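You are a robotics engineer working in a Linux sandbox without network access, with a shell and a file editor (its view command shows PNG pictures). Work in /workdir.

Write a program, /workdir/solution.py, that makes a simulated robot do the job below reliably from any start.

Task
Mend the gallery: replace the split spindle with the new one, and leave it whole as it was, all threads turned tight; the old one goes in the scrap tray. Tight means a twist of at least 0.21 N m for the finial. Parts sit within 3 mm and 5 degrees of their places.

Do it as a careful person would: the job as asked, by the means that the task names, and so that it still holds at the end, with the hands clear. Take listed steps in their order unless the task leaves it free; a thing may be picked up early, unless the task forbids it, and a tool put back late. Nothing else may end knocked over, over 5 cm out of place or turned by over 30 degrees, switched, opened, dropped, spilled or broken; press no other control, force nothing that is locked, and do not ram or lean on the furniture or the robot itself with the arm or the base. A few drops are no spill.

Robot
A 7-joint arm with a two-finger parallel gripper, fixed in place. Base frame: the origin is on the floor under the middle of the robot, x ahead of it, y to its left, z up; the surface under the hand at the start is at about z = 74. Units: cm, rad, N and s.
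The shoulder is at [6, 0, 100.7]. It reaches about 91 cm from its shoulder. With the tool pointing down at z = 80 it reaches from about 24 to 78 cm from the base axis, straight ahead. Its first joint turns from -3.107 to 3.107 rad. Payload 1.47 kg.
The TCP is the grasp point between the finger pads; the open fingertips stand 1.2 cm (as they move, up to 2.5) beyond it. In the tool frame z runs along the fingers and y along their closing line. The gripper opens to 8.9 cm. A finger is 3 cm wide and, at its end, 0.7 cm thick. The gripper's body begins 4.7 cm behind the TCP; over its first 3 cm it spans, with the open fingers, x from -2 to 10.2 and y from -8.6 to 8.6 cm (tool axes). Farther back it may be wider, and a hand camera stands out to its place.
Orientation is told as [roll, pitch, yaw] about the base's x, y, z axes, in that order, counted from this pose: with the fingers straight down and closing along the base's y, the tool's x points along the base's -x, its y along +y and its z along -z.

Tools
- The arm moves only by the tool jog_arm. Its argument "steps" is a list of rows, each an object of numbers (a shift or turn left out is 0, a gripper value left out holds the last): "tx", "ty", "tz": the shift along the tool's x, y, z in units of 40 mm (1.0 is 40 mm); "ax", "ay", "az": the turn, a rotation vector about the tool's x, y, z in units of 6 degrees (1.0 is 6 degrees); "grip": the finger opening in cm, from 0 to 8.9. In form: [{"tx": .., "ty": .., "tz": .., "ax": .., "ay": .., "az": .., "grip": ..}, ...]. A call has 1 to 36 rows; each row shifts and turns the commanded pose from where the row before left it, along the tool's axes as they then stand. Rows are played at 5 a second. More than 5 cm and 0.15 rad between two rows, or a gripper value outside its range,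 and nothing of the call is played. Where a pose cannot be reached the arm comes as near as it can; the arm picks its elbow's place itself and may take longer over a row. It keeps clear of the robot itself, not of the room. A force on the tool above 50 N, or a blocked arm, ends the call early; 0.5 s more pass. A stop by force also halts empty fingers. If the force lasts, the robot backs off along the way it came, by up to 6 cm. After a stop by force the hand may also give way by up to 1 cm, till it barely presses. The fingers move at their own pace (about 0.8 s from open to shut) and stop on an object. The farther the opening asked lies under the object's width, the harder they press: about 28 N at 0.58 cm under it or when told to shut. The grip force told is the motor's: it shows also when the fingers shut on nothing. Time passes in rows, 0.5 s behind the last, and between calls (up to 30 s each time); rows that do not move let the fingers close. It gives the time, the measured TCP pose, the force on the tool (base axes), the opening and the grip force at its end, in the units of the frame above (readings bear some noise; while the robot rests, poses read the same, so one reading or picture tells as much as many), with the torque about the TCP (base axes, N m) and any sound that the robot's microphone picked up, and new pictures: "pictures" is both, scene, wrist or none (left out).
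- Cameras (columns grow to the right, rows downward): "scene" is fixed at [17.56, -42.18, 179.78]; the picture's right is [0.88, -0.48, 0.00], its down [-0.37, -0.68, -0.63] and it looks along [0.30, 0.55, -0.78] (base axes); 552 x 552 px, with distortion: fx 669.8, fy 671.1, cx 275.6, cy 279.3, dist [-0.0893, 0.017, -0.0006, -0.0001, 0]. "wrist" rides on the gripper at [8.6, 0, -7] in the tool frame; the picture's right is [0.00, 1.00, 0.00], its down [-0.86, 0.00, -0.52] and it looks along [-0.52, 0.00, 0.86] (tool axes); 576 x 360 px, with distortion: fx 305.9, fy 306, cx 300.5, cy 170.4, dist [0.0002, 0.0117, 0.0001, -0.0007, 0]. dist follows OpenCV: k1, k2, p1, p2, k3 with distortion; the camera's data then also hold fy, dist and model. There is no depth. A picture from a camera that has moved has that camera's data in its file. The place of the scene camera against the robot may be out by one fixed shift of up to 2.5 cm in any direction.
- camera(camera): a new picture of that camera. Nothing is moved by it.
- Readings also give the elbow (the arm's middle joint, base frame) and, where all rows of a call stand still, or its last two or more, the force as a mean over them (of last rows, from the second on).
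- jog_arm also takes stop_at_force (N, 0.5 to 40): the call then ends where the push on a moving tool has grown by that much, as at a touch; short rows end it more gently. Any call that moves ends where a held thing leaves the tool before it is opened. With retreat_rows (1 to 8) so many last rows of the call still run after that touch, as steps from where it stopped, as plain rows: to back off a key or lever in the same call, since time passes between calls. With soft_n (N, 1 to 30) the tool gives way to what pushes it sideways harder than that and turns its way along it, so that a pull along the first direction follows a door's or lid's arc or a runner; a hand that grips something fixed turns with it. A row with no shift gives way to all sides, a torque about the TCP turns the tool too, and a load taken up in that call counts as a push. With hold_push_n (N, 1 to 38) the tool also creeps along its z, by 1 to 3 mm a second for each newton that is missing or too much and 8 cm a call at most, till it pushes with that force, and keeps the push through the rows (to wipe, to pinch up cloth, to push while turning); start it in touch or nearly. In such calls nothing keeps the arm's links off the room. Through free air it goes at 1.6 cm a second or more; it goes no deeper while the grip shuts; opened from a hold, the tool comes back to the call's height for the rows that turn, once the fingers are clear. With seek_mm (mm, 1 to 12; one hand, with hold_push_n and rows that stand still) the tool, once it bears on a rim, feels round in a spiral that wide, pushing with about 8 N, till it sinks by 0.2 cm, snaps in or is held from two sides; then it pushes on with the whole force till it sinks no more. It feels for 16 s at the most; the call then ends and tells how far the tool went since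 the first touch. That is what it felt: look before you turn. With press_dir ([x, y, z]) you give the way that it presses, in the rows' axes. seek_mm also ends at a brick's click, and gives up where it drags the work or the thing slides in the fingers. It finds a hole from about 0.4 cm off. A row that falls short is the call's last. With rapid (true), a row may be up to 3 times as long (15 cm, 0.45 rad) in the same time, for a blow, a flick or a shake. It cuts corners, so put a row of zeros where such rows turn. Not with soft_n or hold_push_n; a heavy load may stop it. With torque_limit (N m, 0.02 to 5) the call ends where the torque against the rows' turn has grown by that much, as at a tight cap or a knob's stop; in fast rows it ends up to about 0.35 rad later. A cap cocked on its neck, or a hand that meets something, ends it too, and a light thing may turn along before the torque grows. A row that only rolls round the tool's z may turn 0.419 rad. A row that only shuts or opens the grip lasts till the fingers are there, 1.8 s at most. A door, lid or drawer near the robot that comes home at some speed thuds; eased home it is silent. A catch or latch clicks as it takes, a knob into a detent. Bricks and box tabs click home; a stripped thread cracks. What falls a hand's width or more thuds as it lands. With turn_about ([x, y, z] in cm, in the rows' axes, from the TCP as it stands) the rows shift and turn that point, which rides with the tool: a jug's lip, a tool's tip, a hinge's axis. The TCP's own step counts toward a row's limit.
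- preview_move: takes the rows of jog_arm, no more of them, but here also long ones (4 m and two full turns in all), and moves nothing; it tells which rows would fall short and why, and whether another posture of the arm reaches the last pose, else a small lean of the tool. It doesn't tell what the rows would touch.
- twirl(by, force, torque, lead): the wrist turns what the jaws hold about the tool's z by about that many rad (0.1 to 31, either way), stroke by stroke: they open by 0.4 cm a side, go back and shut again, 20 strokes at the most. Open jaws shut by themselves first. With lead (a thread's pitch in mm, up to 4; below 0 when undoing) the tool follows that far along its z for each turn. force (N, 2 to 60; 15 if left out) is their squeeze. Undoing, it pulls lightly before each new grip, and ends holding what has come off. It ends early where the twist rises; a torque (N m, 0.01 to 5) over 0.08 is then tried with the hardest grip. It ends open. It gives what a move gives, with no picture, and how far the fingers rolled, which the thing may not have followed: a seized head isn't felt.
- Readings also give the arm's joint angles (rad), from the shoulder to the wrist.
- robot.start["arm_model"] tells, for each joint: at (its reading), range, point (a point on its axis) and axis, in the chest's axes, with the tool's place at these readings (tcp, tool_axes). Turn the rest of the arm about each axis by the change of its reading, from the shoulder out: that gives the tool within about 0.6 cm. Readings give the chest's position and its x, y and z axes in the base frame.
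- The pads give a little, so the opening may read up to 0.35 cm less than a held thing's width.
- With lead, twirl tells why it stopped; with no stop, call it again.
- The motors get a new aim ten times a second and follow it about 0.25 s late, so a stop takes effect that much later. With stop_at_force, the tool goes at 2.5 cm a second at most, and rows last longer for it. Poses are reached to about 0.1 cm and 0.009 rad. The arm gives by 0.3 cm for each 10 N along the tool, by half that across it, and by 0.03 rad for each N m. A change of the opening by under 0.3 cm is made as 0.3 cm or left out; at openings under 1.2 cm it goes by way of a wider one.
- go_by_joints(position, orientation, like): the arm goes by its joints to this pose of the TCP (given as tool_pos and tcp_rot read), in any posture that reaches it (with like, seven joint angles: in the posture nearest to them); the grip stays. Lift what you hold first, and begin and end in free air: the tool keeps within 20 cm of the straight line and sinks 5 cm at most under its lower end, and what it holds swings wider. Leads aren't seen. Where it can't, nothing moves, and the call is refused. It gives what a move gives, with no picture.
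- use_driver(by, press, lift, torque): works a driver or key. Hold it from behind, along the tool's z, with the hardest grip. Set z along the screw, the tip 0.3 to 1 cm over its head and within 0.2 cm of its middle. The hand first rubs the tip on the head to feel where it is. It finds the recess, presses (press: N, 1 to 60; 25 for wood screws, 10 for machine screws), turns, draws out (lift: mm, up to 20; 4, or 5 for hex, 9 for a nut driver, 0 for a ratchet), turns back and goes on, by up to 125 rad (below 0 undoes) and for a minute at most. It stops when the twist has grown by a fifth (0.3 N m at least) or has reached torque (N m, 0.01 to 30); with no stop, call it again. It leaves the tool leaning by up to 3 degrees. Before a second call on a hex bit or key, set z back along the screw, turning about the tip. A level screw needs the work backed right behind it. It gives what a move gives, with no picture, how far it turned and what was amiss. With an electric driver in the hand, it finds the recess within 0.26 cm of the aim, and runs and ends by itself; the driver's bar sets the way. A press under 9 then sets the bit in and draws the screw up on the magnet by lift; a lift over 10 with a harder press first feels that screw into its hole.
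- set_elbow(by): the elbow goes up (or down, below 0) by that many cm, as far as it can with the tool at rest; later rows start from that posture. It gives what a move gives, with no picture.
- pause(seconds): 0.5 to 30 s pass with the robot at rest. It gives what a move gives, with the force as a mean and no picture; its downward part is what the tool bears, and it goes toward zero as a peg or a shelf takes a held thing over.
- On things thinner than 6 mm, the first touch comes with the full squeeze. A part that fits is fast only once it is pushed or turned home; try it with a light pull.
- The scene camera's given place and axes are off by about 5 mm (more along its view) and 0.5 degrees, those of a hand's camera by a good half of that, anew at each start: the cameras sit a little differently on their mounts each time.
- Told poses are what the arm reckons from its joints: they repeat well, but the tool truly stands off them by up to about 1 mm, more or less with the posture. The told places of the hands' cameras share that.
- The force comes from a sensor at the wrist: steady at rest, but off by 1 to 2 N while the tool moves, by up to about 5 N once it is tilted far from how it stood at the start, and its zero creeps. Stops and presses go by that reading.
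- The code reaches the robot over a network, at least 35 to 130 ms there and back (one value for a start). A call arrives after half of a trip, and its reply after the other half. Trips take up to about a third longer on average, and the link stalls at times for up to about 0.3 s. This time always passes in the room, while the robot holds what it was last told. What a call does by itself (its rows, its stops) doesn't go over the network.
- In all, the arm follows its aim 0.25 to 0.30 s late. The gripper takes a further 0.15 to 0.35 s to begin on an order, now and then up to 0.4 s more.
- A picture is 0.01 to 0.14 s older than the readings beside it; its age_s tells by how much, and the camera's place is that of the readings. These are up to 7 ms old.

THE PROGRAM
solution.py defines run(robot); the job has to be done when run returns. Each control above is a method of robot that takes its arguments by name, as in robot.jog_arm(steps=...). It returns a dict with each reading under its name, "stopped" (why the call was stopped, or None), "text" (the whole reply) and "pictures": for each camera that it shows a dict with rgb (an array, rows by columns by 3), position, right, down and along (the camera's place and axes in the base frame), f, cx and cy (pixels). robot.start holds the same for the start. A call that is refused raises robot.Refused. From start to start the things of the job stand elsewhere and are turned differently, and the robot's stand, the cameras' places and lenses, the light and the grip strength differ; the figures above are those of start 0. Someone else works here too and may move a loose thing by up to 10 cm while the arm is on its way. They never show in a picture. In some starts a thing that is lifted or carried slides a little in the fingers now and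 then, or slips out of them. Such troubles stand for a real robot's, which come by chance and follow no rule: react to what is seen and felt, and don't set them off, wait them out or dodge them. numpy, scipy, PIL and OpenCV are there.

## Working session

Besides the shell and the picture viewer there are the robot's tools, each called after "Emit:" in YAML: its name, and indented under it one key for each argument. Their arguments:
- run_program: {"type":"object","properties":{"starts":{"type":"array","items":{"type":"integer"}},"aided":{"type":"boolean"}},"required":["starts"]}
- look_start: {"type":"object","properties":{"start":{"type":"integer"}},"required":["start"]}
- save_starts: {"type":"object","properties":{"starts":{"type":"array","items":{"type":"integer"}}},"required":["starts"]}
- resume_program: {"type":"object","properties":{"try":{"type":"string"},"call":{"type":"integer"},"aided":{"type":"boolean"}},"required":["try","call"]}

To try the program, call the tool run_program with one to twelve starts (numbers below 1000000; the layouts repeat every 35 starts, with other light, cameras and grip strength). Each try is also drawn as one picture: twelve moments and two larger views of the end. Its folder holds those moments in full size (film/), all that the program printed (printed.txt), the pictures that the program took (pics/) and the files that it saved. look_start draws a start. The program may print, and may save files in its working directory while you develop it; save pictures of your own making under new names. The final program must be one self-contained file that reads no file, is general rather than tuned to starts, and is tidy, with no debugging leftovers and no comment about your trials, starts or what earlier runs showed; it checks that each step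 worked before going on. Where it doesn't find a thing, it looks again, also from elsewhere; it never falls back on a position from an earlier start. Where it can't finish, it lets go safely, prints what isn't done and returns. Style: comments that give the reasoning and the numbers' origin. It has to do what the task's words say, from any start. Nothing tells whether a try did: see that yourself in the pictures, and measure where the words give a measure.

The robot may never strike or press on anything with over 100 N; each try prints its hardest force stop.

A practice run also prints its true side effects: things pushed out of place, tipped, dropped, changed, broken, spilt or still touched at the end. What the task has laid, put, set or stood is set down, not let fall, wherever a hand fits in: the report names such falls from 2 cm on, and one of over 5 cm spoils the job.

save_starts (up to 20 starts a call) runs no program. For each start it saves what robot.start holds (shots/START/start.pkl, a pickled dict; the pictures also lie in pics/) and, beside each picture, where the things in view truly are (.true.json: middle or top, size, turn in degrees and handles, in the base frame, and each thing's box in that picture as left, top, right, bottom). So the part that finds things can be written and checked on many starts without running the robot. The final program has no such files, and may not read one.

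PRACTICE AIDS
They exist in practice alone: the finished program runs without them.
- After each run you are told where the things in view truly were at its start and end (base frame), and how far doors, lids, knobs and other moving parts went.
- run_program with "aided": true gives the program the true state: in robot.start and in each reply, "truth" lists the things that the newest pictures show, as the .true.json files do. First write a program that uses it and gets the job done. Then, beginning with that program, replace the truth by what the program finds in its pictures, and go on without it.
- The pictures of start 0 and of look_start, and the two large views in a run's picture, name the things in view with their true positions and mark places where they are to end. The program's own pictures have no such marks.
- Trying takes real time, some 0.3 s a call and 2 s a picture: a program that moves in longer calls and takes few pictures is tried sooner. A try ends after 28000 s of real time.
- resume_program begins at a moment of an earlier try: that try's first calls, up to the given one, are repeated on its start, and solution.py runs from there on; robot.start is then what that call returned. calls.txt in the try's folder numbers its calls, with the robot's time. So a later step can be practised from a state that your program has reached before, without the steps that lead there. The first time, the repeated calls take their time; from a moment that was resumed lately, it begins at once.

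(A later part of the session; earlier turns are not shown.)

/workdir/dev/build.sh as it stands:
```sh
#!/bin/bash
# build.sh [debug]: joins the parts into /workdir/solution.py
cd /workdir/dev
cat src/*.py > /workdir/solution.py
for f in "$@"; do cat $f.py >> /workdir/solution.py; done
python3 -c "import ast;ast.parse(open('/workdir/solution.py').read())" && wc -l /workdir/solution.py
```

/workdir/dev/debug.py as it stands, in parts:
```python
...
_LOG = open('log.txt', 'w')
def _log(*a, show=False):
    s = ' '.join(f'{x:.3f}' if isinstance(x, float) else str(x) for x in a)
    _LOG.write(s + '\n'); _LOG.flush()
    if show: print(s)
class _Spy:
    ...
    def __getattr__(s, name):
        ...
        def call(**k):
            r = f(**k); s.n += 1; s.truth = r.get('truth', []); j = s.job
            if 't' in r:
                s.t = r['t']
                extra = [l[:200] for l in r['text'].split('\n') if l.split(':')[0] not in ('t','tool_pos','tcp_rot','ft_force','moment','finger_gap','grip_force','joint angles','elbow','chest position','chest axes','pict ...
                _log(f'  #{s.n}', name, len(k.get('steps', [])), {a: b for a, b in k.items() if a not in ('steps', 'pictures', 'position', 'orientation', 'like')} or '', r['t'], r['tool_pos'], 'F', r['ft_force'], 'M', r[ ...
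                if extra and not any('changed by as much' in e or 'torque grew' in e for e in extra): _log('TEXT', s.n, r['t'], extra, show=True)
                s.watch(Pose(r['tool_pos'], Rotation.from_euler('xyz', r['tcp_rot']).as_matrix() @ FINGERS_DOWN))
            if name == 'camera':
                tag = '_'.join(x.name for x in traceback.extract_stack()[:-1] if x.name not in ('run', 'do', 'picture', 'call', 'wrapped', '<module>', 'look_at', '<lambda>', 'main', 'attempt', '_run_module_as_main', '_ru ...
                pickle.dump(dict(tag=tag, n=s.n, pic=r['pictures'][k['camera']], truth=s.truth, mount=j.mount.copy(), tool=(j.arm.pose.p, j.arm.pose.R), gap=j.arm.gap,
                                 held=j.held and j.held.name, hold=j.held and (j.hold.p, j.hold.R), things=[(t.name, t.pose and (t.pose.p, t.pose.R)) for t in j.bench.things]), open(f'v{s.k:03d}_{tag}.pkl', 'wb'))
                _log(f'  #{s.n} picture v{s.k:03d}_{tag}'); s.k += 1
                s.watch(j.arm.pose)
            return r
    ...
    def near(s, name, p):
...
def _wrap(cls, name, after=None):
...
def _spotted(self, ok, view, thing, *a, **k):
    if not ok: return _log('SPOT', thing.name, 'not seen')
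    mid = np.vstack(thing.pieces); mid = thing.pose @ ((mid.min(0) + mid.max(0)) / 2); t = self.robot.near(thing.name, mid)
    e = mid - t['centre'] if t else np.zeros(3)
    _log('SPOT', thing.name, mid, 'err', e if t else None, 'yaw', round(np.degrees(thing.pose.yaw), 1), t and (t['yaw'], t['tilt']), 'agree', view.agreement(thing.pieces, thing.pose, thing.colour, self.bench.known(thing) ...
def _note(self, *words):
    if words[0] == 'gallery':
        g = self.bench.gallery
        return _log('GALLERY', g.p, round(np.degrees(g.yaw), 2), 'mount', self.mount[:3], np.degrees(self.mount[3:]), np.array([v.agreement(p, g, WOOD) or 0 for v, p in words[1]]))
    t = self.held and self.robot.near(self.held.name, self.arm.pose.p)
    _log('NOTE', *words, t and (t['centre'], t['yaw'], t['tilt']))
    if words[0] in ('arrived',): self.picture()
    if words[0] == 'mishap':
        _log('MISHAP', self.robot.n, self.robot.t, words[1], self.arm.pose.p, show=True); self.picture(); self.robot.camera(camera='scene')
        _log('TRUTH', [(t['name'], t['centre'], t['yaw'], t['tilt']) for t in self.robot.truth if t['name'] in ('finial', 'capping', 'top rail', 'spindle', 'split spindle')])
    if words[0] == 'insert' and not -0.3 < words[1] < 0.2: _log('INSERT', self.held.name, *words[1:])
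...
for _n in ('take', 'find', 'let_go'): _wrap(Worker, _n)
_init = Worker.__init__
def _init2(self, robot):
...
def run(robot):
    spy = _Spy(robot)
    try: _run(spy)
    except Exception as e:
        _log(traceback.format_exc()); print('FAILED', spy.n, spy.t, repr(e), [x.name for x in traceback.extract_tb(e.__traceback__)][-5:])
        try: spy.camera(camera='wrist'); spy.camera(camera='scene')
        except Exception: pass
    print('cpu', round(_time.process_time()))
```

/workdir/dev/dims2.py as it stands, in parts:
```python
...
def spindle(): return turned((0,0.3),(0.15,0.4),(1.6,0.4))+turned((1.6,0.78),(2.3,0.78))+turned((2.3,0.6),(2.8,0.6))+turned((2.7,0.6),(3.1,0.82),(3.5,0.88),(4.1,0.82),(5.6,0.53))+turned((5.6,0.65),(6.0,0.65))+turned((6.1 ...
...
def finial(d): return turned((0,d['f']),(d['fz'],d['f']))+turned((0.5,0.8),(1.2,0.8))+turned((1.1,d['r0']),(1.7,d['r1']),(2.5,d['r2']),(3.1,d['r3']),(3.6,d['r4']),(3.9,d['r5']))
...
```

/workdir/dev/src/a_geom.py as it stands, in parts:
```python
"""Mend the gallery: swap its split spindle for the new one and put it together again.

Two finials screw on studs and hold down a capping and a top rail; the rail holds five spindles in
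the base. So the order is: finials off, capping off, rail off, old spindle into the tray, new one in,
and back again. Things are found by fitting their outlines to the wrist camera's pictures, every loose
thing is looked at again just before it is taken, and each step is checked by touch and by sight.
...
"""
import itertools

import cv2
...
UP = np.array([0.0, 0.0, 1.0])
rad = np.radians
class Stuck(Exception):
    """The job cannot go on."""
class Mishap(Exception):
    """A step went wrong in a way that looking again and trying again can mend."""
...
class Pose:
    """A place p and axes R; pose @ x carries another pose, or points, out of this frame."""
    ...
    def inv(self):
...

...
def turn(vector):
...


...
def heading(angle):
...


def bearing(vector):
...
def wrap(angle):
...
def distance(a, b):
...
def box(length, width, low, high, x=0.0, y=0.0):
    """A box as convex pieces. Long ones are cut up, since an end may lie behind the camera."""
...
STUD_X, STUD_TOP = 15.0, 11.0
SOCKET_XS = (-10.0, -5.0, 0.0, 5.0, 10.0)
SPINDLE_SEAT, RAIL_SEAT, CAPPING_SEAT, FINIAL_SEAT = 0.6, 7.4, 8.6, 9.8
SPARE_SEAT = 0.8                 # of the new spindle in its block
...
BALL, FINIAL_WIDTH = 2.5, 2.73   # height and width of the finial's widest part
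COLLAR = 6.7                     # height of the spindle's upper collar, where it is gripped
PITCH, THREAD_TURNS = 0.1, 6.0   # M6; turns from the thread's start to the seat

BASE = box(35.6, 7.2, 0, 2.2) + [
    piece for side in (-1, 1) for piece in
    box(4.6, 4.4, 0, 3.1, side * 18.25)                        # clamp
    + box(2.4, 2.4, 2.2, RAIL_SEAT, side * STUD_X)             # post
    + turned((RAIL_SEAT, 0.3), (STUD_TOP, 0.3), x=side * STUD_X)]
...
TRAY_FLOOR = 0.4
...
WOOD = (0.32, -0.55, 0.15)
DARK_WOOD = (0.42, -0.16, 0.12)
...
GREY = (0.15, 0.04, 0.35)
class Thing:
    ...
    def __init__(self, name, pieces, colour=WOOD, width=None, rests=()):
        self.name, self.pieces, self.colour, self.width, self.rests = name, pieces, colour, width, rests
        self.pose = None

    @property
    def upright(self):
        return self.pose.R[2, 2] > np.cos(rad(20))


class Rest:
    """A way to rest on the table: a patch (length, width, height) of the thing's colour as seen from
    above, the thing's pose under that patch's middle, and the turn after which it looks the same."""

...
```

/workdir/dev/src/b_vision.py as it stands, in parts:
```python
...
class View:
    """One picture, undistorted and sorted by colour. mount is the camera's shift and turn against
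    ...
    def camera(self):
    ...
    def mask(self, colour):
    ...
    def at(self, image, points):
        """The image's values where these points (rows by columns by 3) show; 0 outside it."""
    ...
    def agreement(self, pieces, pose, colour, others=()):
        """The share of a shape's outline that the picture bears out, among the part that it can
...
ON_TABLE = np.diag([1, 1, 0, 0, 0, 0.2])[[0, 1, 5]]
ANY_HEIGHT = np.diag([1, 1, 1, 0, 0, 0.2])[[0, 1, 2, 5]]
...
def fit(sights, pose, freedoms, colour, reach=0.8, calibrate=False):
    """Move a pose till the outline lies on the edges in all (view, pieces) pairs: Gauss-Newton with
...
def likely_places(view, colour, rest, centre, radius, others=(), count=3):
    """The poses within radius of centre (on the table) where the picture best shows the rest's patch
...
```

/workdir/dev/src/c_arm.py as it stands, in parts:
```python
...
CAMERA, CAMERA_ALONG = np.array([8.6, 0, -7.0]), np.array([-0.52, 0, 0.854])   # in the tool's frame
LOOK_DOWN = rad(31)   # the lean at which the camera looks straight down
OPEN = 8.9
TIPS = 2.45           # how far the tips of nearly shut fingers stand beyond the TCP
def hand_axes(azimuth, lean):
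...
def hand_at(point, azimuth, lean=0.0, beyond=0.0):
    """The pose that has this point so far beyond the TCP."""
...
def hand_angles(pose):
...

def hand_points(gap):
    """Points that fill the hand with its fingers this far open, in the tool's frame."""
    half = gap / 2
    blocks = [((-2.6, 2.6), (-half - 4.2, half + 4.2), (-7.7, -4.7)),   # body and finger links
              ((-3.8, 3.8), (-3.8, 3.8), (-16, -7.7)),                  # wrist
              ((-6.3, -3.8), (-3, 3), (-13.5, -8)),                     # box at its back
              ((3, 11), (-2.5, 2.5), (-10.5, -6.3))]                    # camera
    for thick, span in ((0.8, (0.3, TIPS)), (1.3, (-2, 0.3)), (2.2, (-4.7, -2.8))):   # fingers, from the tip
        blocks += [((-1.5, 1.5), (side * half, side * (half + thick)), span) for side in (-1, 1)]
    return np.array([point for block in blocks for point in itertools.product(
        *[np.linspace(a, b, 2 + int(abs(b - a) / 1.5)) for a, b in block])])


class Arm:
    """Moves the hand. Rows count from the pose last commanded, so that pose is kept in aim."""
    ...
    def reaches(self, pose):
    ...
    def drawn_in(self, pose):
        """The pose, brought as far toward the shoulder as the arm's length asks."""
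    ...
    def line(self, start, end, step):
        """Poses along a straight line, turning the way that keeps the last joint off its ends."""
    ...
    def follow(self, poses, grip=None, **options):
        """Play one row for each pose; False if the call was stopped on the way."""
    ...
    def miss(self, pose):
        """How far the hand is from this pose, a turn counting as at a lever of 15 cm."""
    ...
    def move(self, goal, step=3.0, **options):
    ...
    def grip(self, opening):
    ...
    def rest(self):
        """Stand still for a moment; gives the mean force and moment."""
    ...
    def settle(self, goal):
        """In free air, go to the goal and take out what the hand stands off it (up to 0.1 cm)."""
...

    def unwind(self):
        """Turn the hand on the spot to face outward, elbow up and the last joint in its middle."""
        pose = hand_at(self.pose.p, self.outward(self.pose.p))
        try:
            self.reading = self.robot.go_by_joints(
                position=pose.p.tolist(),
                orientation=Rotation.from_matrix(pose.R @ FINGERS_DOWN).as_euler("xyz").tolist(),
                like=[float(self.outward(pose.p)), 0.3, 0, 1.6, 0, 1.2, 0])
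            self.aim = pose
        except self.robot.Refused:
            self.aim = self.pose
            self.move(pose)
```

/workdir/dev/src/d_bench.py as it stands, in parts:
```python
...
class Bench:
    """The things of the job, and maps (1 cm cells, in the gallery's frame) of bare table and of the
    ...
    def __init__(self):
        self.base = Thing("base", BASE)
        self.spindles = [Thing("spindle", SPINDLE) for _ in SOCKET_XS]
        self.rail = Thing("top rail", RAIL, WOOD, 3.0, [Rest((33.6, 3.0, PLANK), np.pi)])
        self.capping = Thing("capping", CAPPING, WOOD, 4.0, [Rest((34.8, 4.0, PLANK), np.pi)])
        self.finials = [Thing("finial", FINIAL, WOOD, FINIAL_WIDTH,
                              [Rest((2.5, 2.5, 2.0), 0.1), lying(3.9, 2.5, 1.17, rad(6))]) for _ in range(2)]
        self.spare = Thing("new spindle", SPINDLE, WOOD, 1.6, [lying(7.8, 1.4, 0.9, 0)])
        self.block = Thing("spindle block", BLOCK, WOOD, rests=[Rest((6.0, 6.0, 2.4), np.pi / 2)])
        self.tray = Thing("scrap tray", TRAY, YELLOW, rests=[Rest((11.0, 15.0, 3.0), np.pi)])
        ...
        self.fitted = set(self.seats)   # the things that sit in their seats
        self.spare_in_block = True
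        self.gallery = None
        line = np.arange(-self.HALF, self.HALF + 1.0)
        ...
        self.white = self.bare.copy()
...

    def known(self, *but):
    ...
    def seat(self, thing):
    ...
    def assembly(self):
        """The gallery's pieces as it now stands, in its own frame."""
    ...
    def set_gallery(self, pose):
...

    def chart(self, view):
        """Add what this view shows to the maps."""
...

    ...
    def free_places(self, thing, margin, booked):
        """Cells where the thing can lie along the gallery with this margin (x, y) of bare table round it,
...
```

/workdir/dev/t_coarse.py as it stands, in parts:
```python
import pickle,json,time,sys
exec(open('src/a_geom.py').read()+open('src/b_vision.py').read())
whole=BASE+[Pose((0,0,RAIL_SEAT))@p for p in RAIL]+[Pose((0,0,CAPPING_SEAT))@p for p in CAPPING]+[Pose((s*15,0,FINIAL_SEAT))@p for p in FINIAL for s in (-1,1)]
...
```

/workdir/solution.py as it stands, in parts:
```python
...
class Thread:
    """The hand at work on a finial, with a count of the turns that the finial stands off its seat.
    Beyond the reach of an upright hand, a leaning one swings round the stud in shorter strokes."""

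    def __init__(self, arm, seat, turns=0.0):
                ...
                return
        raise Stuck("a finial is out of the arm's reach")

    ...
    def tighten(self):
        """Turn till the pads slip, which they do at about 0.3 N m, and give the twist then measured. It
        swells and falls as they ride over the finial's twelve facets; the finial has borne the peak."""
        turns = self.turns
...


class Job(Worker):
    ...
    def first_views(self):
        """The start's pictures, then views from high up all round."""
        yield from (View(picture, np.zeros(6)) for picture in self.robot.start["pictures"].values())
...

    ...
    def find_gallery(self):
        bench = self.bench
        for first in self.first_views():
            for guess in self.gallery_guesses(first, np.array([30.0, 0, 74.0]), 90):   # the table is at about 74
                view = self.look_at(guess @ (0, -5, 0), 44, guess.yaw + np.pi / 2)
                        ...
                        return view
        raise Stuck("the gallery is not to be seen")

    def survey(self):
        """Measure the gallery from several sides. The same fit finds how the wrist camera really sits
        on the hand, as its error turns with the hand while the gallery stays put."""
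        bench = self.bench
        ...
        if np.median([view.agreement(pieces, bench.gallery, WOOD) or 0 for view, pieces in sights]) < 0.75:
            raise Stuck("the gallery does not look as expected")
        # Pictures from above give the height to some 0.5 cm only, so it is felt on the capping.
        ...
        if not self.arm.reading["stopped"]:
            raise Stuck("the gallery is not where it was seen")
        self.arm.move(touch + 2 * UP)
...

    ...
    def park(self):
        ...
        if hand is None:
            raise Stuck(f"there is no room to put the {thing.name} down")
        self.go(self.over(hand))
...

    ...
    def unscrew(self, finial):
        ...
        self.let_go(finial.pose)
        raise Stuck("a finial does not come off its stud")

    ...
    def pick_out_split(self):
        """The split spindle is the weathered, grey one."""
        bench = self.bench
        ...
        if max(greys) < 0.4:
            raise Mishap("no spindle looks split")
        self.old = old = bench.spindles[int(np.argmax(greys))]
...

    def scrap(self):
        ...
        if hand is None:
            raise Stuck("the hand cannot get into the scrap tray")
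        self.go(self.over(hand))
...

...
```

```bash
cd /workdir/dev; cp -r src src_022; python3 - <<'EOF'
import re
def sub(f, a, b):
    s = open(f).read(); assert s.count(a) == 1, (f, a, s.count(a)); open(f, 'w').write(s.replace(a, b))
sub('src/a_geom.py', 'import itertools\n', 'import contextlib\nimport functools\nimport itertools\n')
sub('src/a_geom.py', '''        self.pose = None

    @property
    def upright''', '''        self.pose = None
        self.holder = None   # the loose thing that it stands in

    @property
    def middle(self):
        corners = np.vstack(self.pieces)
        return (corners.min(0) + corners.max(0)) / 2

    @property
    def upright''')
sub('src/c_arm.py', 'def hand_points(gap):', '@functools.lru_cache\ndef hand_points(gap):')
sub('src/c_arm.py', '''    def unwind(self):''', '''    def seek(self):
        """Press down and feel round for a pin or hole; True if the held thing has sunk home."""
        self.reading = self.robot.jog_arm(steps=[{}, {}], hold_push_n=5, seek_mm=5,
                                          press_dir=(-UP @ self.aim.R).tolist(), pictures="none")
        self.aim = self.pose
        return "sank" in (self.reading["stopped"] or "")

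    def unwind(self):''')
sub('src/d_bench.py', '''        self.spare_in_block = True
''', '''        self.planks = (self.rail, self.capping)
        self.spare.holder = self.block
        self.split = None
''')
sub('src/d_bench.py', '''    def chart(self, view):''', '''    def on_table(self, point):
        return np.r_[point[:2], self.gallery.p[2]]

    def free(self, thing, pose):
        """Note that a thing is out of its seat or holder, and is to be looked for under this pose."""
        self.fitted.discard(thing)
        thing.holder, thing.pose = None, Pose(self.on_table(pose.p), turn(UP * pose.yaw))

    def leave(self, thing, pose):
        """Note where a thing has left the fingers. Over its seat or holder it is taken to be in it."""
        if thing in self.seats and distance(pose.p[:2], self.seat(thing).p[:2]) < 1.5:
            self.fitted.add(thing)
            thing.pose = self.seat(thing)
        elif not thing.holder:
            self.free(thing, pose)

    def chart(self, view):''')
EOF
cat > src/e_hand.py <<'EOF'


# ---------------------------------------------------------------- looking, moving and holding

HOVER = 5.5   # over a grasp; the fingertips then clear the tallest part by more than 1 cm


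class Worker:
    """The arm at the bench: it finds things, moves clear of them, takes them and sets them down."""

    def __init__(self, robot):
        self.robot, self.arm, self.bench = robot, Arm(robot), Bench()
        self.mount = np.zeros(6)
        self.held = None   # the thing in the fingers
        self.hold = None   # its pose in the tool's frame

    # -- moving

    def room(self, poses, gap, *but):
        """The least distance that the hand and its load keep from other things in these poses."""
        if self.bench.gallery is None:
            return 99
        hand = np.vstack([pose @ hand_points(gap) for pose in poses])
        load = hand[:1]
        if self.held and self.held not in but:
            points = np.vstack([np.linspace(piece, piece[::-1], 7).reshape(-1, 3) if len(piece) == 8
                                else piece[::4] for piece in self.held.pieces])
            load = np.vstack([pose @ self.hold @ points for pose in poses])
        if min(hand[:, 2].min() - 0.1, load[:, 2].min() + 0.3) < self.bench.gallery.p[2]:
            return -1
        return self.bench.room(np.vstack([hand, load]), self.held, *but)

    def fits(self, poses, gap, *but, margin=0.2):
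        return all(map(self.arm.reaches, poses)) and self.room(poses, gap, *but) > margin

    def over(self, pose, height=HOVER):
        return self.arm.drawn_in(pose + height * UP)

    def go(self, goal, gap=None):
        """Go up, across and down to the goal, no higher than it takes to pass everything by 1.5 cm."""
        arm = self.arm
        for _ in range(2):
            start = arm.aim = arm.aim if arm.miss(arm.aim) < 0.3 else arm.pose
            width = max(arm.gap, gap or 0)
            wanted = min(1.5, self.room([start], width) - 0.1, self.room([goal], width) - 0.1)
            for height in max(start.p[2], goal.p[2]) + np.arange(0, 24, 2.0):
                corners = [start, self.over(start, height - start.p[2]), self.over(goal, height - goal.p[2]), goal]
                path = [arm.drawn_in(pose) for a, b in zip(corners, corners[1:])
                        if distance(a.p, b.p) + distance(a.R, b.R) > 0.01
                        for pose in arm.line(a, b, 2.5 if self.held else 4.0) + [b]] or [goal]
                if self.room(path, width) >= wanted:
                    break
            arrived = arm.follow(path, grip=gap)
            self.check_grip()
            if arrived:
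                return
            if arm.reading["stopped"]:
                arm.move(self.over(arm.aim, 4))
                raise Mishap("the hand met something on its way")
            self.rise()
            arm.unwind()
        raise Mishap("the arm could not reach a pose")

    def rise(self):
        """Straight up to where the hand can turn freely over everything."""
        self.arm.move(self.over(self.arm.aim, max(0, 100 - self.arm.aim.p[2])))

    def sink(self, goal, force, past=0.5):
        """Go straight down at 1 cm/s till a touch; gives the height over the goal at which it ended."""
        self.arm.move(goal + -past * UP, step=0.2, stop_at_force=force)
        self.check_grip()
        return self.arm.pose.p[2] - goal.p[2]

    def lift(self, height, force=None):
        """Draw the held thing straight up out of its seat. With a force it is a test: where that force
        does not free the thing, the hand comes back down and the answer is False."""
        start, thing = self.arm.aim, self.held
        for limit in [force] if force else [7, 12]:   # the pads slip from about 14 N on
            free = self.arm.move(start + height * UP, step=0.4, stop_at_force=limit)
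            self.check_grip()
            if free:
                self.bench.free(thing, start @ self.hold)
                return True
        self.arm.move(start, step=0.3, stop_at_force=10)
        if force:
            return False
        self.let_go()
        raise Mishap(f"the {thing.name} does not come free")

    # -- looking

    def picture(self):
        self.arm.rest()
        self.check_grip()
        if self.held:
            self.held.pose = self.arm.pose @ self.hold
        view = View(self.robot.camera(camera="wrist")["pictures"]["wrist"], self.mount)
        if self.bench.gallery is not None:
            self.bench.chart(view)
        return view

    def look_at(self, point, span, azimuth=None, lean=LOOK_DOWN):
        """A picture of the point from about that far off, from the nearest pose that the arm can take."""
        azimuth = self.arm.outward(point) if azimuth is None else azimuth
        changes = itertools.product((0, 0.35, -0.35, 0.7, -0.7, 1.2, -1.2),
                                    (0, 0.15, -0.15, 0.3, -0.3, 0.45, -0.54, 0.6), (1, 1.25, 0.85))
        for swing, tip, scale in sorted(changes, key=lambda c: abs(c[0]) + 1.5 * abs(c[1]) + abs(c[2] - 1)):
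            R = hand_axes(azimuth + swing, lean + tip)
            pose = Pose(point - R @ (CAMERA + span * scale * CAMERA_ALONG), R)
            if self.fits([pose], OPEN, margin=2):
                self.go(pose, None if self.held else OPEN)
                break
        return self.picture()

    def spot(self, view, thing, centre=None, radius=22):
        """Look for a loose thing in this view, where it last was or else round centre; True if it is there."""
        bench = self.bench
        riders = [other for other in bench.things if other.holder is thing]
        others = bench.known(thing, *riders)
        centre = bench.on_table(thing.pose.p if centre is None else centre)

        def tried(guess):
            pose = fit([(view, thing.pieces)], guess, ON_TABLE, thing.colour)
            if bench.room(pose @ [thing.middle], thing, *riders) <= 0:   # it has taken another's outline
                return 0, pose
            return view.agreement(thing.pieces, pose, thing.colour, others) or 0, pose

        found = [tried(thing.pose)] if thing.pose is not None else []
        if not found or found[0][0] < 0.9:
            patch = DARK_WOOD if thing in (bench.capping, *bench.finials) else thing.colour
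            found += [tried(guess) for rest in thing.rests
                      for _, guess in likely_places(view, patch, rest, centre, radius, others)]
        score, pose = max(found, key=lambda pair: pair[0], default=(0, None))
        if score < 0.8:
            return False
        thing.pose = pose
        for rider in riders:
            rider.pose = pose + SPARE_SEAT * UP
        return True

    def look_down_on(self, thing):
        middle = thing.pose @ thing.middle
        if thing not in self.bench.planks:
            return self.look_at(middle, 19 + 0.8 * np.ptp(np.vstack(thing.pieces)[:, 1]))
        broadside = thing.pose.yaw + np.pi / 2   # a plank fits the picture only across it
        if abs(wrap(broadside - self.arm.outward(middle))) > np.pi / 2:
            broadside += np.pi
        return self.look_at(middle, 26, broadside)

    def find(self, thing):
        """Find a loose thing and measure it from close above; failing that, search the whole bench.
        Gives the last view."""
        gallery = self.bench.gallery
        sweep = [gallery @ (x, y, 0) for y in (-12, 6) for x in (0, -26, 26)] \
            + [gallery @ (x, -8, 0) for x in (-45, 48)]
        if thing.pose is not None:
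            sweep = [None, thing.pose.p] + sorted(sweep, key=lambda point: distance(point, thing.pose.p))
        for point in sweep:
            if point is None or self.spot(self.look_at(point, 38), thing, point, 40):
                for _ in range(3):
                    before, view = thing.pose.p, self.look_down_on(thing)
                    if not self.spot(view, thing):
                        break
                    if distance(before, thing.pose.p) < 2:
                        return view
        raise Mishap(f"the {thing.name} is not to be seen on the table")

    def stays(self, thing):
        """Whether a loose thing, seen from right over it, is still where it was found."""
        before = thing.pose
        if not self.spot(self.picture(), thing, radius=12):
            return False
        shift = before.inv() @ thing.pose.p
        if thing in self.bench.planks and abs(shift[0]) < 1.5 and abs(shift[1]) < 0.5:
            thing.pose = before   # from here its ends hardly show, so the earlier measure is the better
        return distance(before.p, thing.pose.p) < 0.5

    def review(self):
        """Find all loose things anew, since one that has been moved may be in the way."""
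        for thing in self.bench.known(self.held):
            if thing not in self.bench.fitted and not thing.holder:
                with contextlib.suppress(Mishap):
                    self.find(thing)

    # -- holding

    def take(self, thing, grasps):
        """Grip the thing by the first of grasps() that fits. A loose thing is found first, by its own
        outline or its holder's, and seen again from right over it."""
        arm, gap = self.arm, thing.width + 1.8
        mark = None if thing in self.bench.fitted else thing.holder or thing
        for _ in range(4):
            if mark:
                self.find(mark)
            grasp = next((pose for pose in grasps() if self.fits([pose, self.over(pose)], gap, thing)
                          and arm.reaches(pose + 2.2 * UP)), None)
            if grasp is None:
                raise Mishap(f"the hand cannot get at the {thing.name}")
            self.go(self.over(grasp), gap)
            before = thing.pose.p
            if not mark or self.stays(mark):
                break
        else:
            raise Mishap(f"the {thing.name} does not stay where it was seen")
        grasp += thing.pose.p - before
        arm.settle(self.over(grasp, 3))
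        if not arm.move(grasp, step=0.5, stop_at_force=5) and distance(arm.pose.p, grasp.p) > 0.3:
            arm.move(self.over(grasp))
            raise Mishap(f"the fingers met something over the {thing.name}")
        arm.rest()
        hold = grasp.inv() @ thing.pose + (arm.pose.inv() @ grasp).p * [1, 0, 1]   # the pads centre it along y
        arm.grip(0)
        if abs(arm.gap - thing.width) > 0.35:   # as much as the pads give
            arm.grip(gap)
            arm.move(self.over(grasp))
            if not mark or self.stays(mark):
                self.bench.free(thing, thing.pose)
            raise Mishap(f"the fingers did not close on the {thing.name}")
        self.held, self.hold = thing, hold

    def grasps_lying(self, thing, height, leans):
        """Grasps across a turned part that lies on its side, at this height of its axis and with the
        hand leaning in over its top end. The pads' lowest corner keeps 0.25 cm off the table."""
        point, upward = thing.pose @ (0, 0, height), bearing(thing.pose.R[:, 2])
        for lean in rad(leans):
            R, side = hand_axes(upward + np.pi * (lean > 0), lean), np.sign(lean)
            inward = np.array([side, 0, -1])
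            inward = inward * (point[2] - self.bench.gallery.p[2] - 0.25) / (R @ inward)[2]
            yield Pose(point - R @ ((-1.5 * side, 0, TIPS) + inward), R)

    def check_grip(self):
        """Raise a Mishap if the held thing has left the fingers."""
        thing = self.held
        if thing and self.arm.opening == 0 and self.arm.gap < 0.6 * thing.width:
            self.held = None
            self.bench.leave(thing, self.arm.pose @ self.hold)
            raise Mishap(f"the {thing.name} has slipped out of the fingers")

    def held_lean(self):
        """The lean of the hand at which the held thing is upright."""
        axis = self.hold.R[:, 2]
        return np.arctan2(axis[0], -axis[2])

    def hand_for(self, point, azimuth):
        """The hand's pose that has the held thing upright with its foot at this point."""
        R = hand_axes(azimuth, self.held_lean())
        return Pose(point - R @ self.hold.p, R)

    def hands_to_lay(self, point, azimuths):
        """The hand's poses that lay the held thing on its side at this point, the flattest first."""
        points = self.hold @ np.vstack(self.held.pieces)
        leans = rad([-36, -14, -5, 5, 30, 38, 46])
        for lean in sorted(leans, key=lambda lean: abs(np.cos(lean - self.held_lean()))):
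            for azimuth in azimuths:
                R = hand_axes(azimuth, lean)
                load = points @ R.T
                yield Pose(point - np.r_[(load.min(0) + load.max(0))[:2] / 2, load[:, 2].min()], R)

    def set_down(self, hand):
        """From over this pose, lower the held thing till it bears, and let go."""
        thing = self.held
        force = 5 if thing in self.bench.planks else 2.5   # 2 N on one end levels a plank in the fingers
        if not self.arm.move(hand + 1.5 * UP, step=0.5, stop_at_force=force + 0.5):
            self.check_grip()
            self.arm.move(self.over(hand))
            raise Mishap(f"something lies where the {thing.name} was to be put down")
        self.sink(hand, force, past=1.5)
        self.let_go()

    def let_go(self):
        thing, self.held = self.held, None
        self.bench.leave(thing, self.arm.pose @ self.hold)
        self.arm.grip(thing.width + 1.6)
        self.arm.move(self.over(self.arm.aim), step=2.0)
EOF
cat > src/f_job.py <<'EOF'


# ---------------------------------------------------------------- the job

OVER_PLANK = 2.65     # TCP over a plank's underside: the fingertips end 0.2 above that
TIGHT = 0.21          # N m, as the task asks
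SWINGS = np.array([0, 0.4, -0.4, 0.8, -0.8, 1.2, -1.2, 1.6, -1.6, 2.1, -2.1, 2.5, -2.5])   # azimuths to try

# Offsets (along the hand's azimuth, across it) at which to try a socket, nearest first. It takes a
# spindle that comes within 0.2 cm, and a spindle can tip in the fingers only along the azimuth.
AROUND = sorted(((0.22 * (i + j / 2), 0.19 * j) for i in range(-5, 6) for j in (-1, 0, 1)),
                key=lambda offset: np.hypot(offset[0], offset[1] * (1 + 5 * max(abs(offset[0]) - 0.1, 0))))


class Thread:
    """The hand at work on a finial, with a count of the turns that the finial stands off its seat.
    Beyond the reach of an upright hand, a leaning one swings round the stud in shorter strokes."""

    def __init__(self, worker, finial, turns):
        self.worker, self.arm, self.seat, self.turns = worker, worker.arm, worker.bench.seat(finial), turns
        self.middle = self.arm.outward(self.seat.p)
        for lean, half in ((0, 2.5), (20, 1.1), (24, 1.05), (28, 1.0), (32, 0.8), (36, 0.6)):
            self.lean, self.least, self.most = rad(lean), self.middle - half, self.middle + half
            # The deeper the grip, the more twist it passes on; the fingertips keep 0.3 over the capping.
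            self.depth = TIPS + 1.5 * np.tan(self.lean) - (BALL - 0.3) / np.cos(self.lean)
            if all(self.arm.reaches(self.hand(azimuth, 0) + rise * UP)
                   for azimuth in (self.least, self.middle, self.most) for rise in (0, 3.5)):
                return
        raise Stuck("a finial is out of the arm's reach")

    @property
    def azimuth(self):
        return self.middle + wrap(hand_angles(self.arm.aim)[0] - self.middle)

    def hand(self, azimuth, turns=None):
        rise = PITCH * np.clip(self.turns if turns is None else turns, 0, THREAD_TURNS)
        return hand_at(self.seat @ (0, 0, BALL + rise), azimuth, self.lean, self.depth)

    def swing(self, end, step=None, **options):
        """Swing the hand to this azimuth, along the thread if it grips; False if it was stopped."""
        start, step = self.azimuth, step or (0.13 if self.lean else 0.4)   # just under the limits for a row
        rate = (self.arm.opening == 0) / (2 * np.pi)
        azimuths = np.linspace(start, end, max(int(np.ceil(abs(end - start) / step)), 1) + 1)[1:]
        free = self.arm.follow([self.hand(a, self.turns + rate * (a - start)) for a in azimuths], **options)
        self.turns += rate * (self.azimuth - start)
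        return free

    def open_to(self, azimuth):
        self.arm.grip(FINIAL_WIDTH + 1)
        self.swing(azimuth)

    def shut(self):
        self.arm.grip(0)
        self.worker.check_grip()

    def tighten(self):
        """Turn till the pads slip, which they do at about 0.3 N m, and give the twist then measured. It
        swells and falls as they ride over the finial's twelve facets; the finial has borne the peak."""
        turns = self.turns
        for shift in (0.17, 0.34):   # a third of a facet each, for a fresh bite
            self.open_to(self.most - shift)
            self.shut()
            self.swing(self.most - 1.0, 0.1)
        self.open_to(self.most)
        zero = np.mean([self.arm.rest()[1][2] for _ in range(3)])
        self.shut()
        twists = [0, 0]   # the second highest counts, so that no single reading decides
        while sorted(twists)[-2] < 0.28 and self.azimuth > self.most - 1.1:   # two facets
            self.swing(self.azimuth - 0.025)
            twists.append(self.arm.reading["moment"][2] - zero)
        self.turns = turns - 0.4
        return sorted(twists)[-2]


class Job(Worker):
    """The steps. Each one can be begun again from whatever state a Mishap has left."""

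    # -- finding the gallery

    @property
    def across(self):
        """The azimuth across the gallery, away from the robot."""
        return self.bench.gallery.yaw + np.pi / 2

    @property
    def along(self):
        """The azimuth along the gallery, the way that is nearer to outward."""
        gallery = self.bench.gallery
        return gallery.yaw + np.pi * (gallery.R[:, 0] @ heading(self.arm.outward(gallery.p)) < 0)

    def first_views(self):
        """The start's pictures, then views from high up all round."""
        yield from (View(picture, np.zeros(6)) for picture in self.robot.start["pictures"].values())
        for azimuth in (0, 0.6, -0.6, 1.2, -1.2):
            self.arm.move(hand_at(self.arm.shoulder * [1, 1, 0] + 48 * heading(azimuth) + 114 * UP,
                                  azimuth, LOOK_DOWN))
            yield self.picture()

    def gallery_guesses(self, view, centre, radius):
        capping = Rest((34.8, 4.0, FINIAL_SEAT), np.pi)
        for _, pose in likely_places(view, DARK_WOOD, capping, centre, radius, count=2):
            away = pose.R[:, 1] @ heading(self.arm.outward(pose.p)) > 0
            yield pose if away else pose @ Pose(R=turn(UP * np.pi))

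    def find_gallery(self):
        bench = self.bench
        for first in self.first_views():
            for guess in self.gallery_guesses(first, np.array([30.0, 0, 74.0]), 90):   # the table is at about 74
                view = self.look_at(guess @ (0, -5, 0), 44, guess.yaw + np.pi / 2)
                for pose in self.gallery_guesses(view, guess.p, 35):
                    pose = fit([(view, bench.assembly())], pose, ANY_HEIGHT, WOOD, reach=1.5)
                    if (view.agreement(bench.assembly(), pose, WOOD) or 0) > 0.5:
                        bench.set_gallery(pose)
                        bench.chart(view)
                        return view
        raise Stuck("the gallery is not to be seen")

    def survey(self):
        """Measure the gallery from several sides. The same fit finds how the wrist camera really sits
        on the hand, as its error turns with the hand while the gallery stays put."""
        self.bench = bench = Bench()
        self.mount[:] = 0
        self.rise()
        self.arm.unwind()
        views = [self.find_gallery()]
        for place, span, swing, lean in (((24, -4, 0), 38, 0, 31), ((-22, -2, 0), 38, 0, 38), ((0, -1, 9), 24, 0, 31),
                                         ((6, 0, 9), 24, 90, 0), ((-6, 0, 9), 24, -90, 0)):
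            views.append(self.look_at(bench.gallery @ place, span, self.across + rad(swing), rad(lean)))
        sights = [(view, bench.assembly()) for view in views]
        bench.set_gallery(fit(sights, bench.gallery, ANY_HEIGHT, WOOD, calibrate=True))
        if np.median([view.agreement(pieces, bench.gallery, WOOD) or 0 for view, pieces in sights]) < 0.75:
            raise Mishap("the gallery does not look as expected")
        # Pictures from above give the height to some 0.5 cm only, so it is felt on the capping.
        touch = hand_at(bench.gallery @ (0, 0, FINIAL_SEAT), self.along, beyond=TIPS)
        self.go(touch + 2 * UP, 0)
        height = self.sink(touch, 2, past=1.2)
        felt = self.arm.reading["stopped"]
        self.arm.move(touch + 2 * UP)
        if not felt or height > 1.2:
            raise Mishap("the gallery is not where it was seen")
        bench.set_gallery(fit(sights, bench.gallery + height * UP, ON_TABLE, WOOD, calibrate=True))
        for thing in (bench.tray, bench.block):
            if not any([self.spot(view, thing, bench.gallery.p, 55) for view in views[:3]]):
                self.find(thing)

    # -- taking parts off

    def parking_places(self, thing):
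        """Places on bare table in front of the gallery, the best first, that leave room for parts to come."""
        bench, booked = self.bench, []
        # Wished place and margin. The planks lie in two lanes with finger room between them; what
        # could roll keeps well away from the table's edge.
        wishes = {bench.rail: ((6, -10.5, 0), (1.5, 3)), bench.capping: ((6, -18, 0), (1.5, 3)),
                  bench.finials[0]: ((29, -11, 0), (4, 5.5)), bench.finials[1]: ((-17, -11, 0), (4, 5.5))}
        wishes.setdefault(thing, ((-20, -12, 0), (6, 6)))
        for other, (wish, margin) in wishes.items():
            if other is thing or other in bench.fitted:
                places = bench.free_places(other, margin, booked)
                places = bench.gallery @ places[np.argsort(np.linalg.norm((places - wish) * [1, 1.5, 1], axis=1))]
                if other is thing:
                    return places[:200]
                booked += [(other, Pose(place, bench.gallery.R)) for place in places[:1]]

    def park(self):
        """Set the held thing down: upright if it can stand and the hand can do that, else on its side
        and across the line from the robot, where the hand can lean in over either end."""
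        thing, outward = self.held, self.arm.outward
        places = self.parking_places(thing)
        if thing in self.bench.planks:
            hands = (self.hand_for(place, self.along) for place in places)
        else:
            hands = (hand for place in places for hand in self.hands_to_lay(place, outward(place) + rad([90, -90])))
        if thing in self.bench.finials:
            hands = itertools.chain((self.hand_for(place, azimuth)
                                     for place in places for azimuth in outward(place) + SWINGS), hands)
        hand = next((hand for hand in hands if self.fits([hand + 0.1 * UP, self.over(hand)], thing.width + 2)), None)
        if hand is None:
            raise Mishap(f"there is no room to put the {thing.name} down")
        self.go(self.over(hand))
        self.set_down(hand)

    def unscrew(self, finial):
        """Ends with the finial in the fingers, clear of its stud."""
        thread = Thread(self, finial, 0.0)
        self.take(finial, lambda: [thread.hand(thread.least)])
        while thread.turns < 2 * THREAD_TURNS:
            thread.swing(thread.most)
            if thread.turns > THREAD_TURNS + 0.2 and self.lift(1.8, force=5):
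                return
            thread.open_to(thread.least)
            thread.shut()
        self.let_go()
        raise Stuck("a finial does not come off its stud")

    def pick_up_plank(self, plank):
        def grasps():
            azimuths = sorted(plank.pose.yaw + rad([0, 180]), key=lambda azimuth: abs(wrap(azimuth - self.along)))
            return [hand_at(plank.pose.p + OVER_PLANK * UP, azimuth) for azimuth in azimuths]

        self.take(plank, grasps)
        self.lift(STUD_TOP + 0.8 - self.bench.seats[plank].p[2] if plank in self.bench.fitted else 1.5)

    def remove(self, thing):
        if thing in self.bench.fitted:
            (self.pick_up_plank if thing in self.bench.planks else self.unscrew)(thing)
            self.park()
        else:
            self.find(thing)

    # -- spindles

    def pick_out_split(self):
        """The split spindle is the weathered, grey one."""
        bench = self.bench
        view = self.look_at(bench.gallery @ (0, -1, 5), 26, self.across, rad(15))
        axis = [[(0, 0, z) for z in np.linspace(3, 7, 12)]]
        greys = [view.at(view.mask(GREY), spindle.pose @ axis).mean() for spindle in bench.spindles]
        if max(greys) < 0.4:
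            raise Mishap("no spindle looks split")
        split = bench.split = bench.spindles[int(np.argmax(greys))]
        split.name, split.colour, split.width, split.rests = "split spindle", GREY, 1.56, bench.spare.rests
        bench.seats[bench.spare] = bench.seats[split]

    def pick_up_spindle(self, spindle, leans, leans_lying):
        def grasps():
            if not spindle.upright:
                return self.grasps_lying(spindle, COLLAR, leans_lying)
            collar = spindle.pose @ (0, 0, COLLAR)
            azimuths = self.arm.outward(collar) + SWINGS[:5] if spindle.holder else [self.across]
            return (hand_at(collar, azimuth, rad(lean)) for lean in leans for azimuth in azimuths)

        self.take(spindle, grasps)
        self.lift(2.6)   # its foot stands 1.6 deep

    def scrapped(self):
        """Find the tray, and tell whether the split spindle lies in it. That covers some 9 cm2."""
        view = self.find(self.bench.tray)
        x, y = np.mgrid[-5:5:0.25, -7:7:0.25]
        grey = view.at(view.mask(GREY), self.bench.tray.pose @ np.dstack([x, y, np.full(x.shape, 1.2)]))
        return not self.held and grey.sum() * 0.25 ** 2 > 3

    def scrap(self):
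        bench, tray = self.bench, self.bench.tray
        if not bench.split:
            self.pick_out_split()
        if not self.scrapped() or bench.split in bench.fitted:
            if not self.held:   # taken leaning back, it can be laid nearly flat
                self.pick_up_spindle(bench.split, (-14, -7, 0, 10, 20), (5, -5, 30, -30, 46))
            hands = self.hands_to_lay(tray.pose @ (0, 0, TRAY_FLOOR), tray.pose.yaw + rad([90, -90, 0, 180]))
            hand = next((hand for hand in hands
                         if self.fits([hand + 0.4 * UP, self.over(hand)], 3.2, bench.split)), None)
            if hand is None:
                raise Mishap("the hand cannot get into the scrap tray")
            self.go(self.over(hand))
            if not self.stays(tray):
                raise Mishap("the scrap tray is not where it was")
            self.set_down(hand)
            if not self.scrapped():
                raise Mishap("the split spindle does not lie in the scrap tray")
        bench.split.pose = None

    def sound(self, rim, force):
        """The pose at which the held thing meets the rim of its seat, put right for a slide in the
        fingers: the height is felt 0.8 cm to the side, where it cannot go in. That also levels a plank."""
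        aside = rim + 0.8 * rim.R[:, 1]
        self.go(self.over(aside, 2.5))
        slid = self.sink(aside, force, past=1.5)
        felt = self.arm.reading["stopped"]
        self.arm.move(aside + (slid + 0.4 if felt else 3) * UP, step=0.5)
        if not felt:
            raise Mishap(f"the {self.held.name} does not meet its seat")
        return rim + slid * UP

    def fit_spare(self):
        arm, spare, depth = self.arm, self.bench.spare, BASE_TOP - SPINDLE_SEAT
        self.pick_up_spindle(spare, range(0, 60, 3), (-38, -32, 5, -5))
        hands = (self.hand_for(self.bench.seat(spare).p, azimuth) for azimuth in self.across + SWINGS[:7] / 2)
        hand = next((hand for hand in hands if self.fits([hand, hand + 3 * UP], 3.2, spare)), None)
        if hand is None:
            raise Mishap("the new spindle has to be gripped another way")
        rim, azimuth = self.sound(hand + depth * UP, 3), hand_angles(hand)[0]
        for x, y in AROUND:
            place = rim + x * heading(azimuth) + y * rim.R[:, 1]
            arm.settle(place + 0.4 * UP)
            height = self.sink(place + -depth * UP, 3)
            if height < depth - 0.5:
                self.let_go()
                if height > 0.2:   # it was askew in the fingers; now it stands, and can be taken straight
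                    raise Mishap("the new spindle jams in its socket")
                return
            arm.move(place + 0.4 * UP, step=0.5)
        raise Mishap("the new spindle does not go into its socket")

    # -- putting parts on

    def put_on(self, plank):
        """The holes take the studs only from 0.1 cm off, so the plank is stirred in small circles as it
        comes down on them. That finds both from 0.3 cm off, before one end can sink alone."""
        arm, bench = self.arm, self.bench
        depth = STUD_TOP - bench.seats[plank].p[2]
        self.pick_up_plank(plank)
        for offset in (0, 0.4, -0.4):
            rim = self.sound(self.hand_for(bench.seat(plank) @ (offset, 0, depth), self.along), 6)
            arm.settle(rim + 0.4 * UP)
            circles = [rim + 0.17 * heading(angle) + -0.02 * angle * UP for angle in rad(np.arange(1, 31) * 36)]
            arm.follow(circles + [rim + -0.6 * UP], stop_at_force=14)
            *shift, drop = arm.pose.p - rim.p   # the studs have drawn it to its true place
            if drop < -0.3 and self.sink(rim + (*shift, -depth), 6) < 0.3:
                return self.let_go()
            self.lift(rim.p[2] + 2.5 - arm.aim.p[2])
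        raise Mishap(f"the {plank.name} does not go onto the studs")

    def screw_on(self, finial):
        thread = Thread(self, finial, THREAD_TURNS)

        def grasps():
            if not finial.upright:
                return self.grasps_lying(finial, BALL, (52, 46, -35, -28, 5, -5))
            ball = finial.pose @ (0, 0, BALL)
            return (hand_at(ball, azimuth, thread.lean, thread.depth) for azimuth in self.arm.outward(ball) + SWINGS)

        if finial in self.bench.fitted:   # only from the thread's start can the turns be counted
            self.unscrew(finial)
        else:
            self.take(finial, grasps)
            self.lift(1.5)
        if abs(self.held_lean() - thread.lean) > 0.1:
            raise Mishap("the finial has to be stood up first")
        for offset in (0, 0.6, -0.6):   # the seek finds the stud from 0.4 cm off
            top = self.hand_for(thread.seat.p + (STUD_TOP - FINIAL_SEAT) * UP + offset * heading(thread.most),
                                thread.most)
            self.go(self.over(top, 2.5))
            self.sink(top, 3, past=1.5)
            if self.arm.seek():
                break
            self.lift(top.p[2] + 2.5 - self.arm.aim.p[2])
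        else:
            raise Mishap("the finial does not go onto its stud")
        while thread.turns > -3:
            thread.open_to(thread.most)   # the first time, that lets it stand straight on the stud
            thread.shut()
            free = thread.swing(thread.least, torque_limit=0.15)
            if thread.turns < (-0.05 if free else 0.3) and thread.tighten() > TIGHT + 0.02:   # the reading's noise
                return self.let_go()
        self.let_go()
        raise Mishap("the finial does not get tight")

    def inspect(self):
        """A last look from the front, which also leaves the hand well clear."""
        bench = self.bench
        view = self.look_at(bench.gallery @ (0, 0, 6), 32, self.across, rad(55))
        for thing in (bench.capping, *bench.finials):
            if (view.agreement(thing.pieces, thing.pose, WOOD, bench.known(thing)) or 0) < 0.5:
                raise Mishap(f"the {thing.name} is not seen in its place")

    # -- the whole

    def attempt(self, step, *things):
        """Do a step; after a Mishap put down what is held, look again and begin the step anew."""
        for count in range(7):
            try:
                if count > 1:
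                    self.review()
                if self.held and (self.held is not self.bench.split or count > 3):
                    self.park()
                return step(*things)
            except (Mishap, self.robot.Refused) as mishap:
                reason = str(mishap)
                print(f"Mishap: {reason}.")
        raise Stuck(reason)

    def withdraw(self):
        """Put down what is held, for want of a better place right below, and rise."""
        with contextlib.suppress(Mishap, self.robot.Refused):
            if self.held:
                self.park()
        with contextlib.suppress(Mishap, self.robot.Refused):
            if self.held:
                self.sink(Pose(self.bench.on_table(self.arm.aim.p), self.arm.aim.R), 3)
                self.let_go()
        self.rise()

    def do(self):
        bench = self.bench
        steps = [("find the gallery", self.survey),
                 *[(f"take off the {name}", self.remove, thing) for name, thing in (
                     ("first finial", bench.finials[0]), ("second finial", bench.finials[1]),
                     ("capping", bench.capping), ("top rail", bench.rail))],
                 ("put the split spindle in the scrap tray", self.scrap),
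                 ("fit the new spindle", self.fit_spare),
                 ("put on the top rail", self.put_on, bench.rail),
                 ("put on the capping", self.put_on, bench.capping),
                 ("screw on the first finial", self.screw_on, bench.finials[0]),
                 ("screw on the second finial", self.screw_on, bench.finials[1]),
                 ("see the gallery whole", self.inspect)]
        for index, (name, step, *things) in enumerate(steps):
            try:
                self.attempt(step, *things)
            except Stuck as reason:
                self.withdraw()
                # A split spindle that is out but not in the tray is no reason to leave the gallery in pieces.
                goes_on = step == self.scrap and bench.split and bench.split not in bench.fitted
                undone = [name] if goes_on else [later[0] for later in steps[index:]]
                print(f"Not done, as {reason}: {'; '.join(undone)}.")
                if not goes_on:
                    return


def run(robot):
    Job(robot).do()
EOF
python3 - <<'EOF'
def sub(f, a, b):
    s = open(f).read(); assert s.count(a) == 1, (f, a, s.count(a)); open(f, 'w').write(s.replace(a, b))
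sub('/workdir/dev/src/f_job.py', '''        self.bench = bench = Bench()
        self.mount[:] = 0
''', '''        bench = self.bench
        self.mount[:] = 0
''')
sub('/workdir/dev/src/a_geom.py', "SPINDLE_SEAT, RAIL_SEAT, CAPPING_SEAT, FINIAL_SEAT = 0.6, 7.4, 8.6, 9.8", "SPINDLE_SEAT, BASE_TOP, RAIL_SEAT, CAPPING_SEAT, FINIAL_SEAT = 0.6, 2.2, 7.4, 8.6, 9.8")
sub('/workdir/dev/src/a_geom.py', "BASE = box(35.6, 7.2, 0, 2.2)", "BASE = box(35.6, 7.2, 0, BASE_TOP)")
sub('/workdir/dev/src/a_geom.py', "box(2.4, 2.4, 2.2, RAIL_SEAT, side * STUD_X)             # post", "box(2.4, 2.4, BASE_TOP, RAIL_SEAT, side * STUD_X)        # post")
EOF
```

```text
(no output)
```

```bash
cd /workdir/dev; python3 - <<'EOF'
def sub(f, a, b):
    s = open(f).read(); assert s.count(a) == 1, (f, a, s.count(a)); open(f, 'w').write(s.replace(a, b))
sub('src/f_job.py', '''        raise Mishap("the new spindle does not go into its socket")''', '''        self.lift(2.5)
        raise Mishap("the new spindle does not go into its socket")''')
s = open('debug.py').read()
a = s.index('def _note('); b = s.index('_init = Worker.__init__')
s = s[:a] + '''def _truth_held(j):
    t = j.held and j.robot.near(j.held.name, j.arm.pose.p)
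    return t and (t['centre'], t['yaw'], t['tilt'])
def _surveyed(self, r):
    g = self.bench.gallery
    _log('GALLERY', g.p, round(np.degrees(g.yaw), 2), 'mount', self.mount[:3], np.degrees(self.mount[3:]))
def _minit(self, text):
    Exception.__init__(self, text); spy = _SPY[0]; j = spy.job
    _log('MISHAP', spy.n, spy.t, text, j.arm.pose.p)
    _log('TRUTH', [(t['name'], t['centre'], t['yaw'], t['tilt']) for t in spy.truth if t['name'] in ('finial', 'capping', 'top rail', 'spindle', 'split spindle') and 'centre' in t])
Mishap.__init__ = _minit
_SPY = []
_wrap(Worker, 'spot', _spotted)
_wrap(Worker, 'sink', lambda self, r, *a, **k: _log('SINK', float(r), _truth_held(self)))
_wrap(Job, 'sound', lambda self, r, rim, force: _log('SOUND', float(r.p[2] - rim.p[2])))
_wrap(Job, 'survey', _surveyed)
_wrap(Job, 'scrapped', lambda self, r: _log('SCRAPPED', r))
_wrap(Worker, 'take', lambda self, r, *a: _log('GRIPPED', self.held.name, round(np.degrees(self.held_lean())), _truth_held(self)))
_seek = Arm.seek
def _seek2(self):
    p, t = self.pose.p, self.reading['t']; r = _seek(self); _log('SEEK', r, self.pose.p - p, round(self.reading['t'] - t), _truth_held(self.robot.job)); return r
Arm.seek = _seek2
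_tighten = Thread.tighten
def _tighten2(self):
    turns = self.turns; y0 = _truth_held(self.worker); r = _tighten(self); y1 = _truth_held(self.worker)
    _log('TWIST', float(r), float(turns), y0 and y0[1], y1 and y1[1]); return r
Thread.tighten = _tighten2
for _n in ('unscrew', 'park', 'remove', 'scrap', 'fit_spare', 'put_on', 'screw_on', 'inspect'): _wrap(Job, _n)
for _n in ('find', 'let_go', 'lift', 'review'): _wrap(Worker, _n)
''' + s[b:]
s = s.replace("spy = _Spy(robot)\n", "spy = _Spy(robot); _SPY.append(spy); import os; _log('CWD', os.getcwd())\n")
s = s.replace("if extra and not any('changed by as much' in e or 'torque grew' in e for e in extra)", "if extra and not any('changed by as much' in e or 'torque grew' in e or 'it sank' in e for e in extra)")
s = s.replace("    print('cpu', round(_time.process_time()))\n", "    _log('cpu', round(_time.process_time()))\n")
s = s.replace("show=bool(abs(e[:2]).max() > 0.6))", "show=False)")
open('debug.py', 'w').write(s)
EOF
cat > summ.py <<'EOF'
import sys,re,glob,os
for d in sorted(glob.glob(f'/workdir/runs/{sys.argv[1]}_start*'),key=lambda s:int(s.split('start')[1])):
    L=open(d+'/log.txt').read().split('\n'); out=[]; step=''; base=None; last=''; sub=''
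    for l in L:
        w=l.split(); m=[float(x) for x in re.findall(r'-?\d+\.?\d*',l)]
        if l.startswith('> ') and w[1] in('remove','scrap','fit_spare','put_on','screw_on'): step=w[1]
        if l.startswith('> ') and w[1] not in ('sink','spot'): sub=w[1]
        if l.startswith('  #'): last=l
        if l.startswith('SOUND'): out.append(f'{step[:3]}:s{m[0]:.2f}')
        if l.startswith('SINK') and sub!='park' and step in ('fit_spare','put_on'): out.append(f'{m[0]:.2f}')
        if l.startswith('SEEK'): out.append(f'seek{"" if "True" in l else "FAIL"}({m[0]:.1f},{m[1]:.1f},{m[2]:.1f})')
        if l.startswith('TWIST'): out.append(f'T{m[0]:.2f}@{m[1]:.2f}' + (f'/{m[2]:.0f}>{m[3]:.0f}' if len(m)>3 else ''))
        if l.startswith('GRIPPED'): base=None
        if l.startswith('HAND'):
            v=m[2:]
            if base is not None and (max(abs(a-b) for a,b in zip(v[:3],base[:3]))>0.4 or abs(v[3]-v[4]-base[3]+base[4])>2.5) and (max(map(abs,v[:3]))>0.35 or abs(v[3]-v[4])>2.5) and sub != 'let_go': out.append(f'\n    [HAND {step}/{sub} #{m[0]:.0f} {w[3]} {v[0]:.2f} {v[1]:.2f} {v[2]:.2f} tilt {v[3]:.0f}/{v[4]:.0f}]')
            base=v
        if l.startswith('SPOT') and 'err [' in l and max(abs(m[3]),abs(m[4]))>0.8: out.append('\n    '+l[:130])
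        if l.startswith(('MISHAP','MOVED','TEXT','FAILED','DROP')): out.append('\n    '+l[:150])
    print(d.split('_')[-1],' '.join(out))
EOF
./build.sh debug; python3 -m pyflakes ../solution.py 2>/dev/null | head
```

```text
1417 /workdir/solution.py
```

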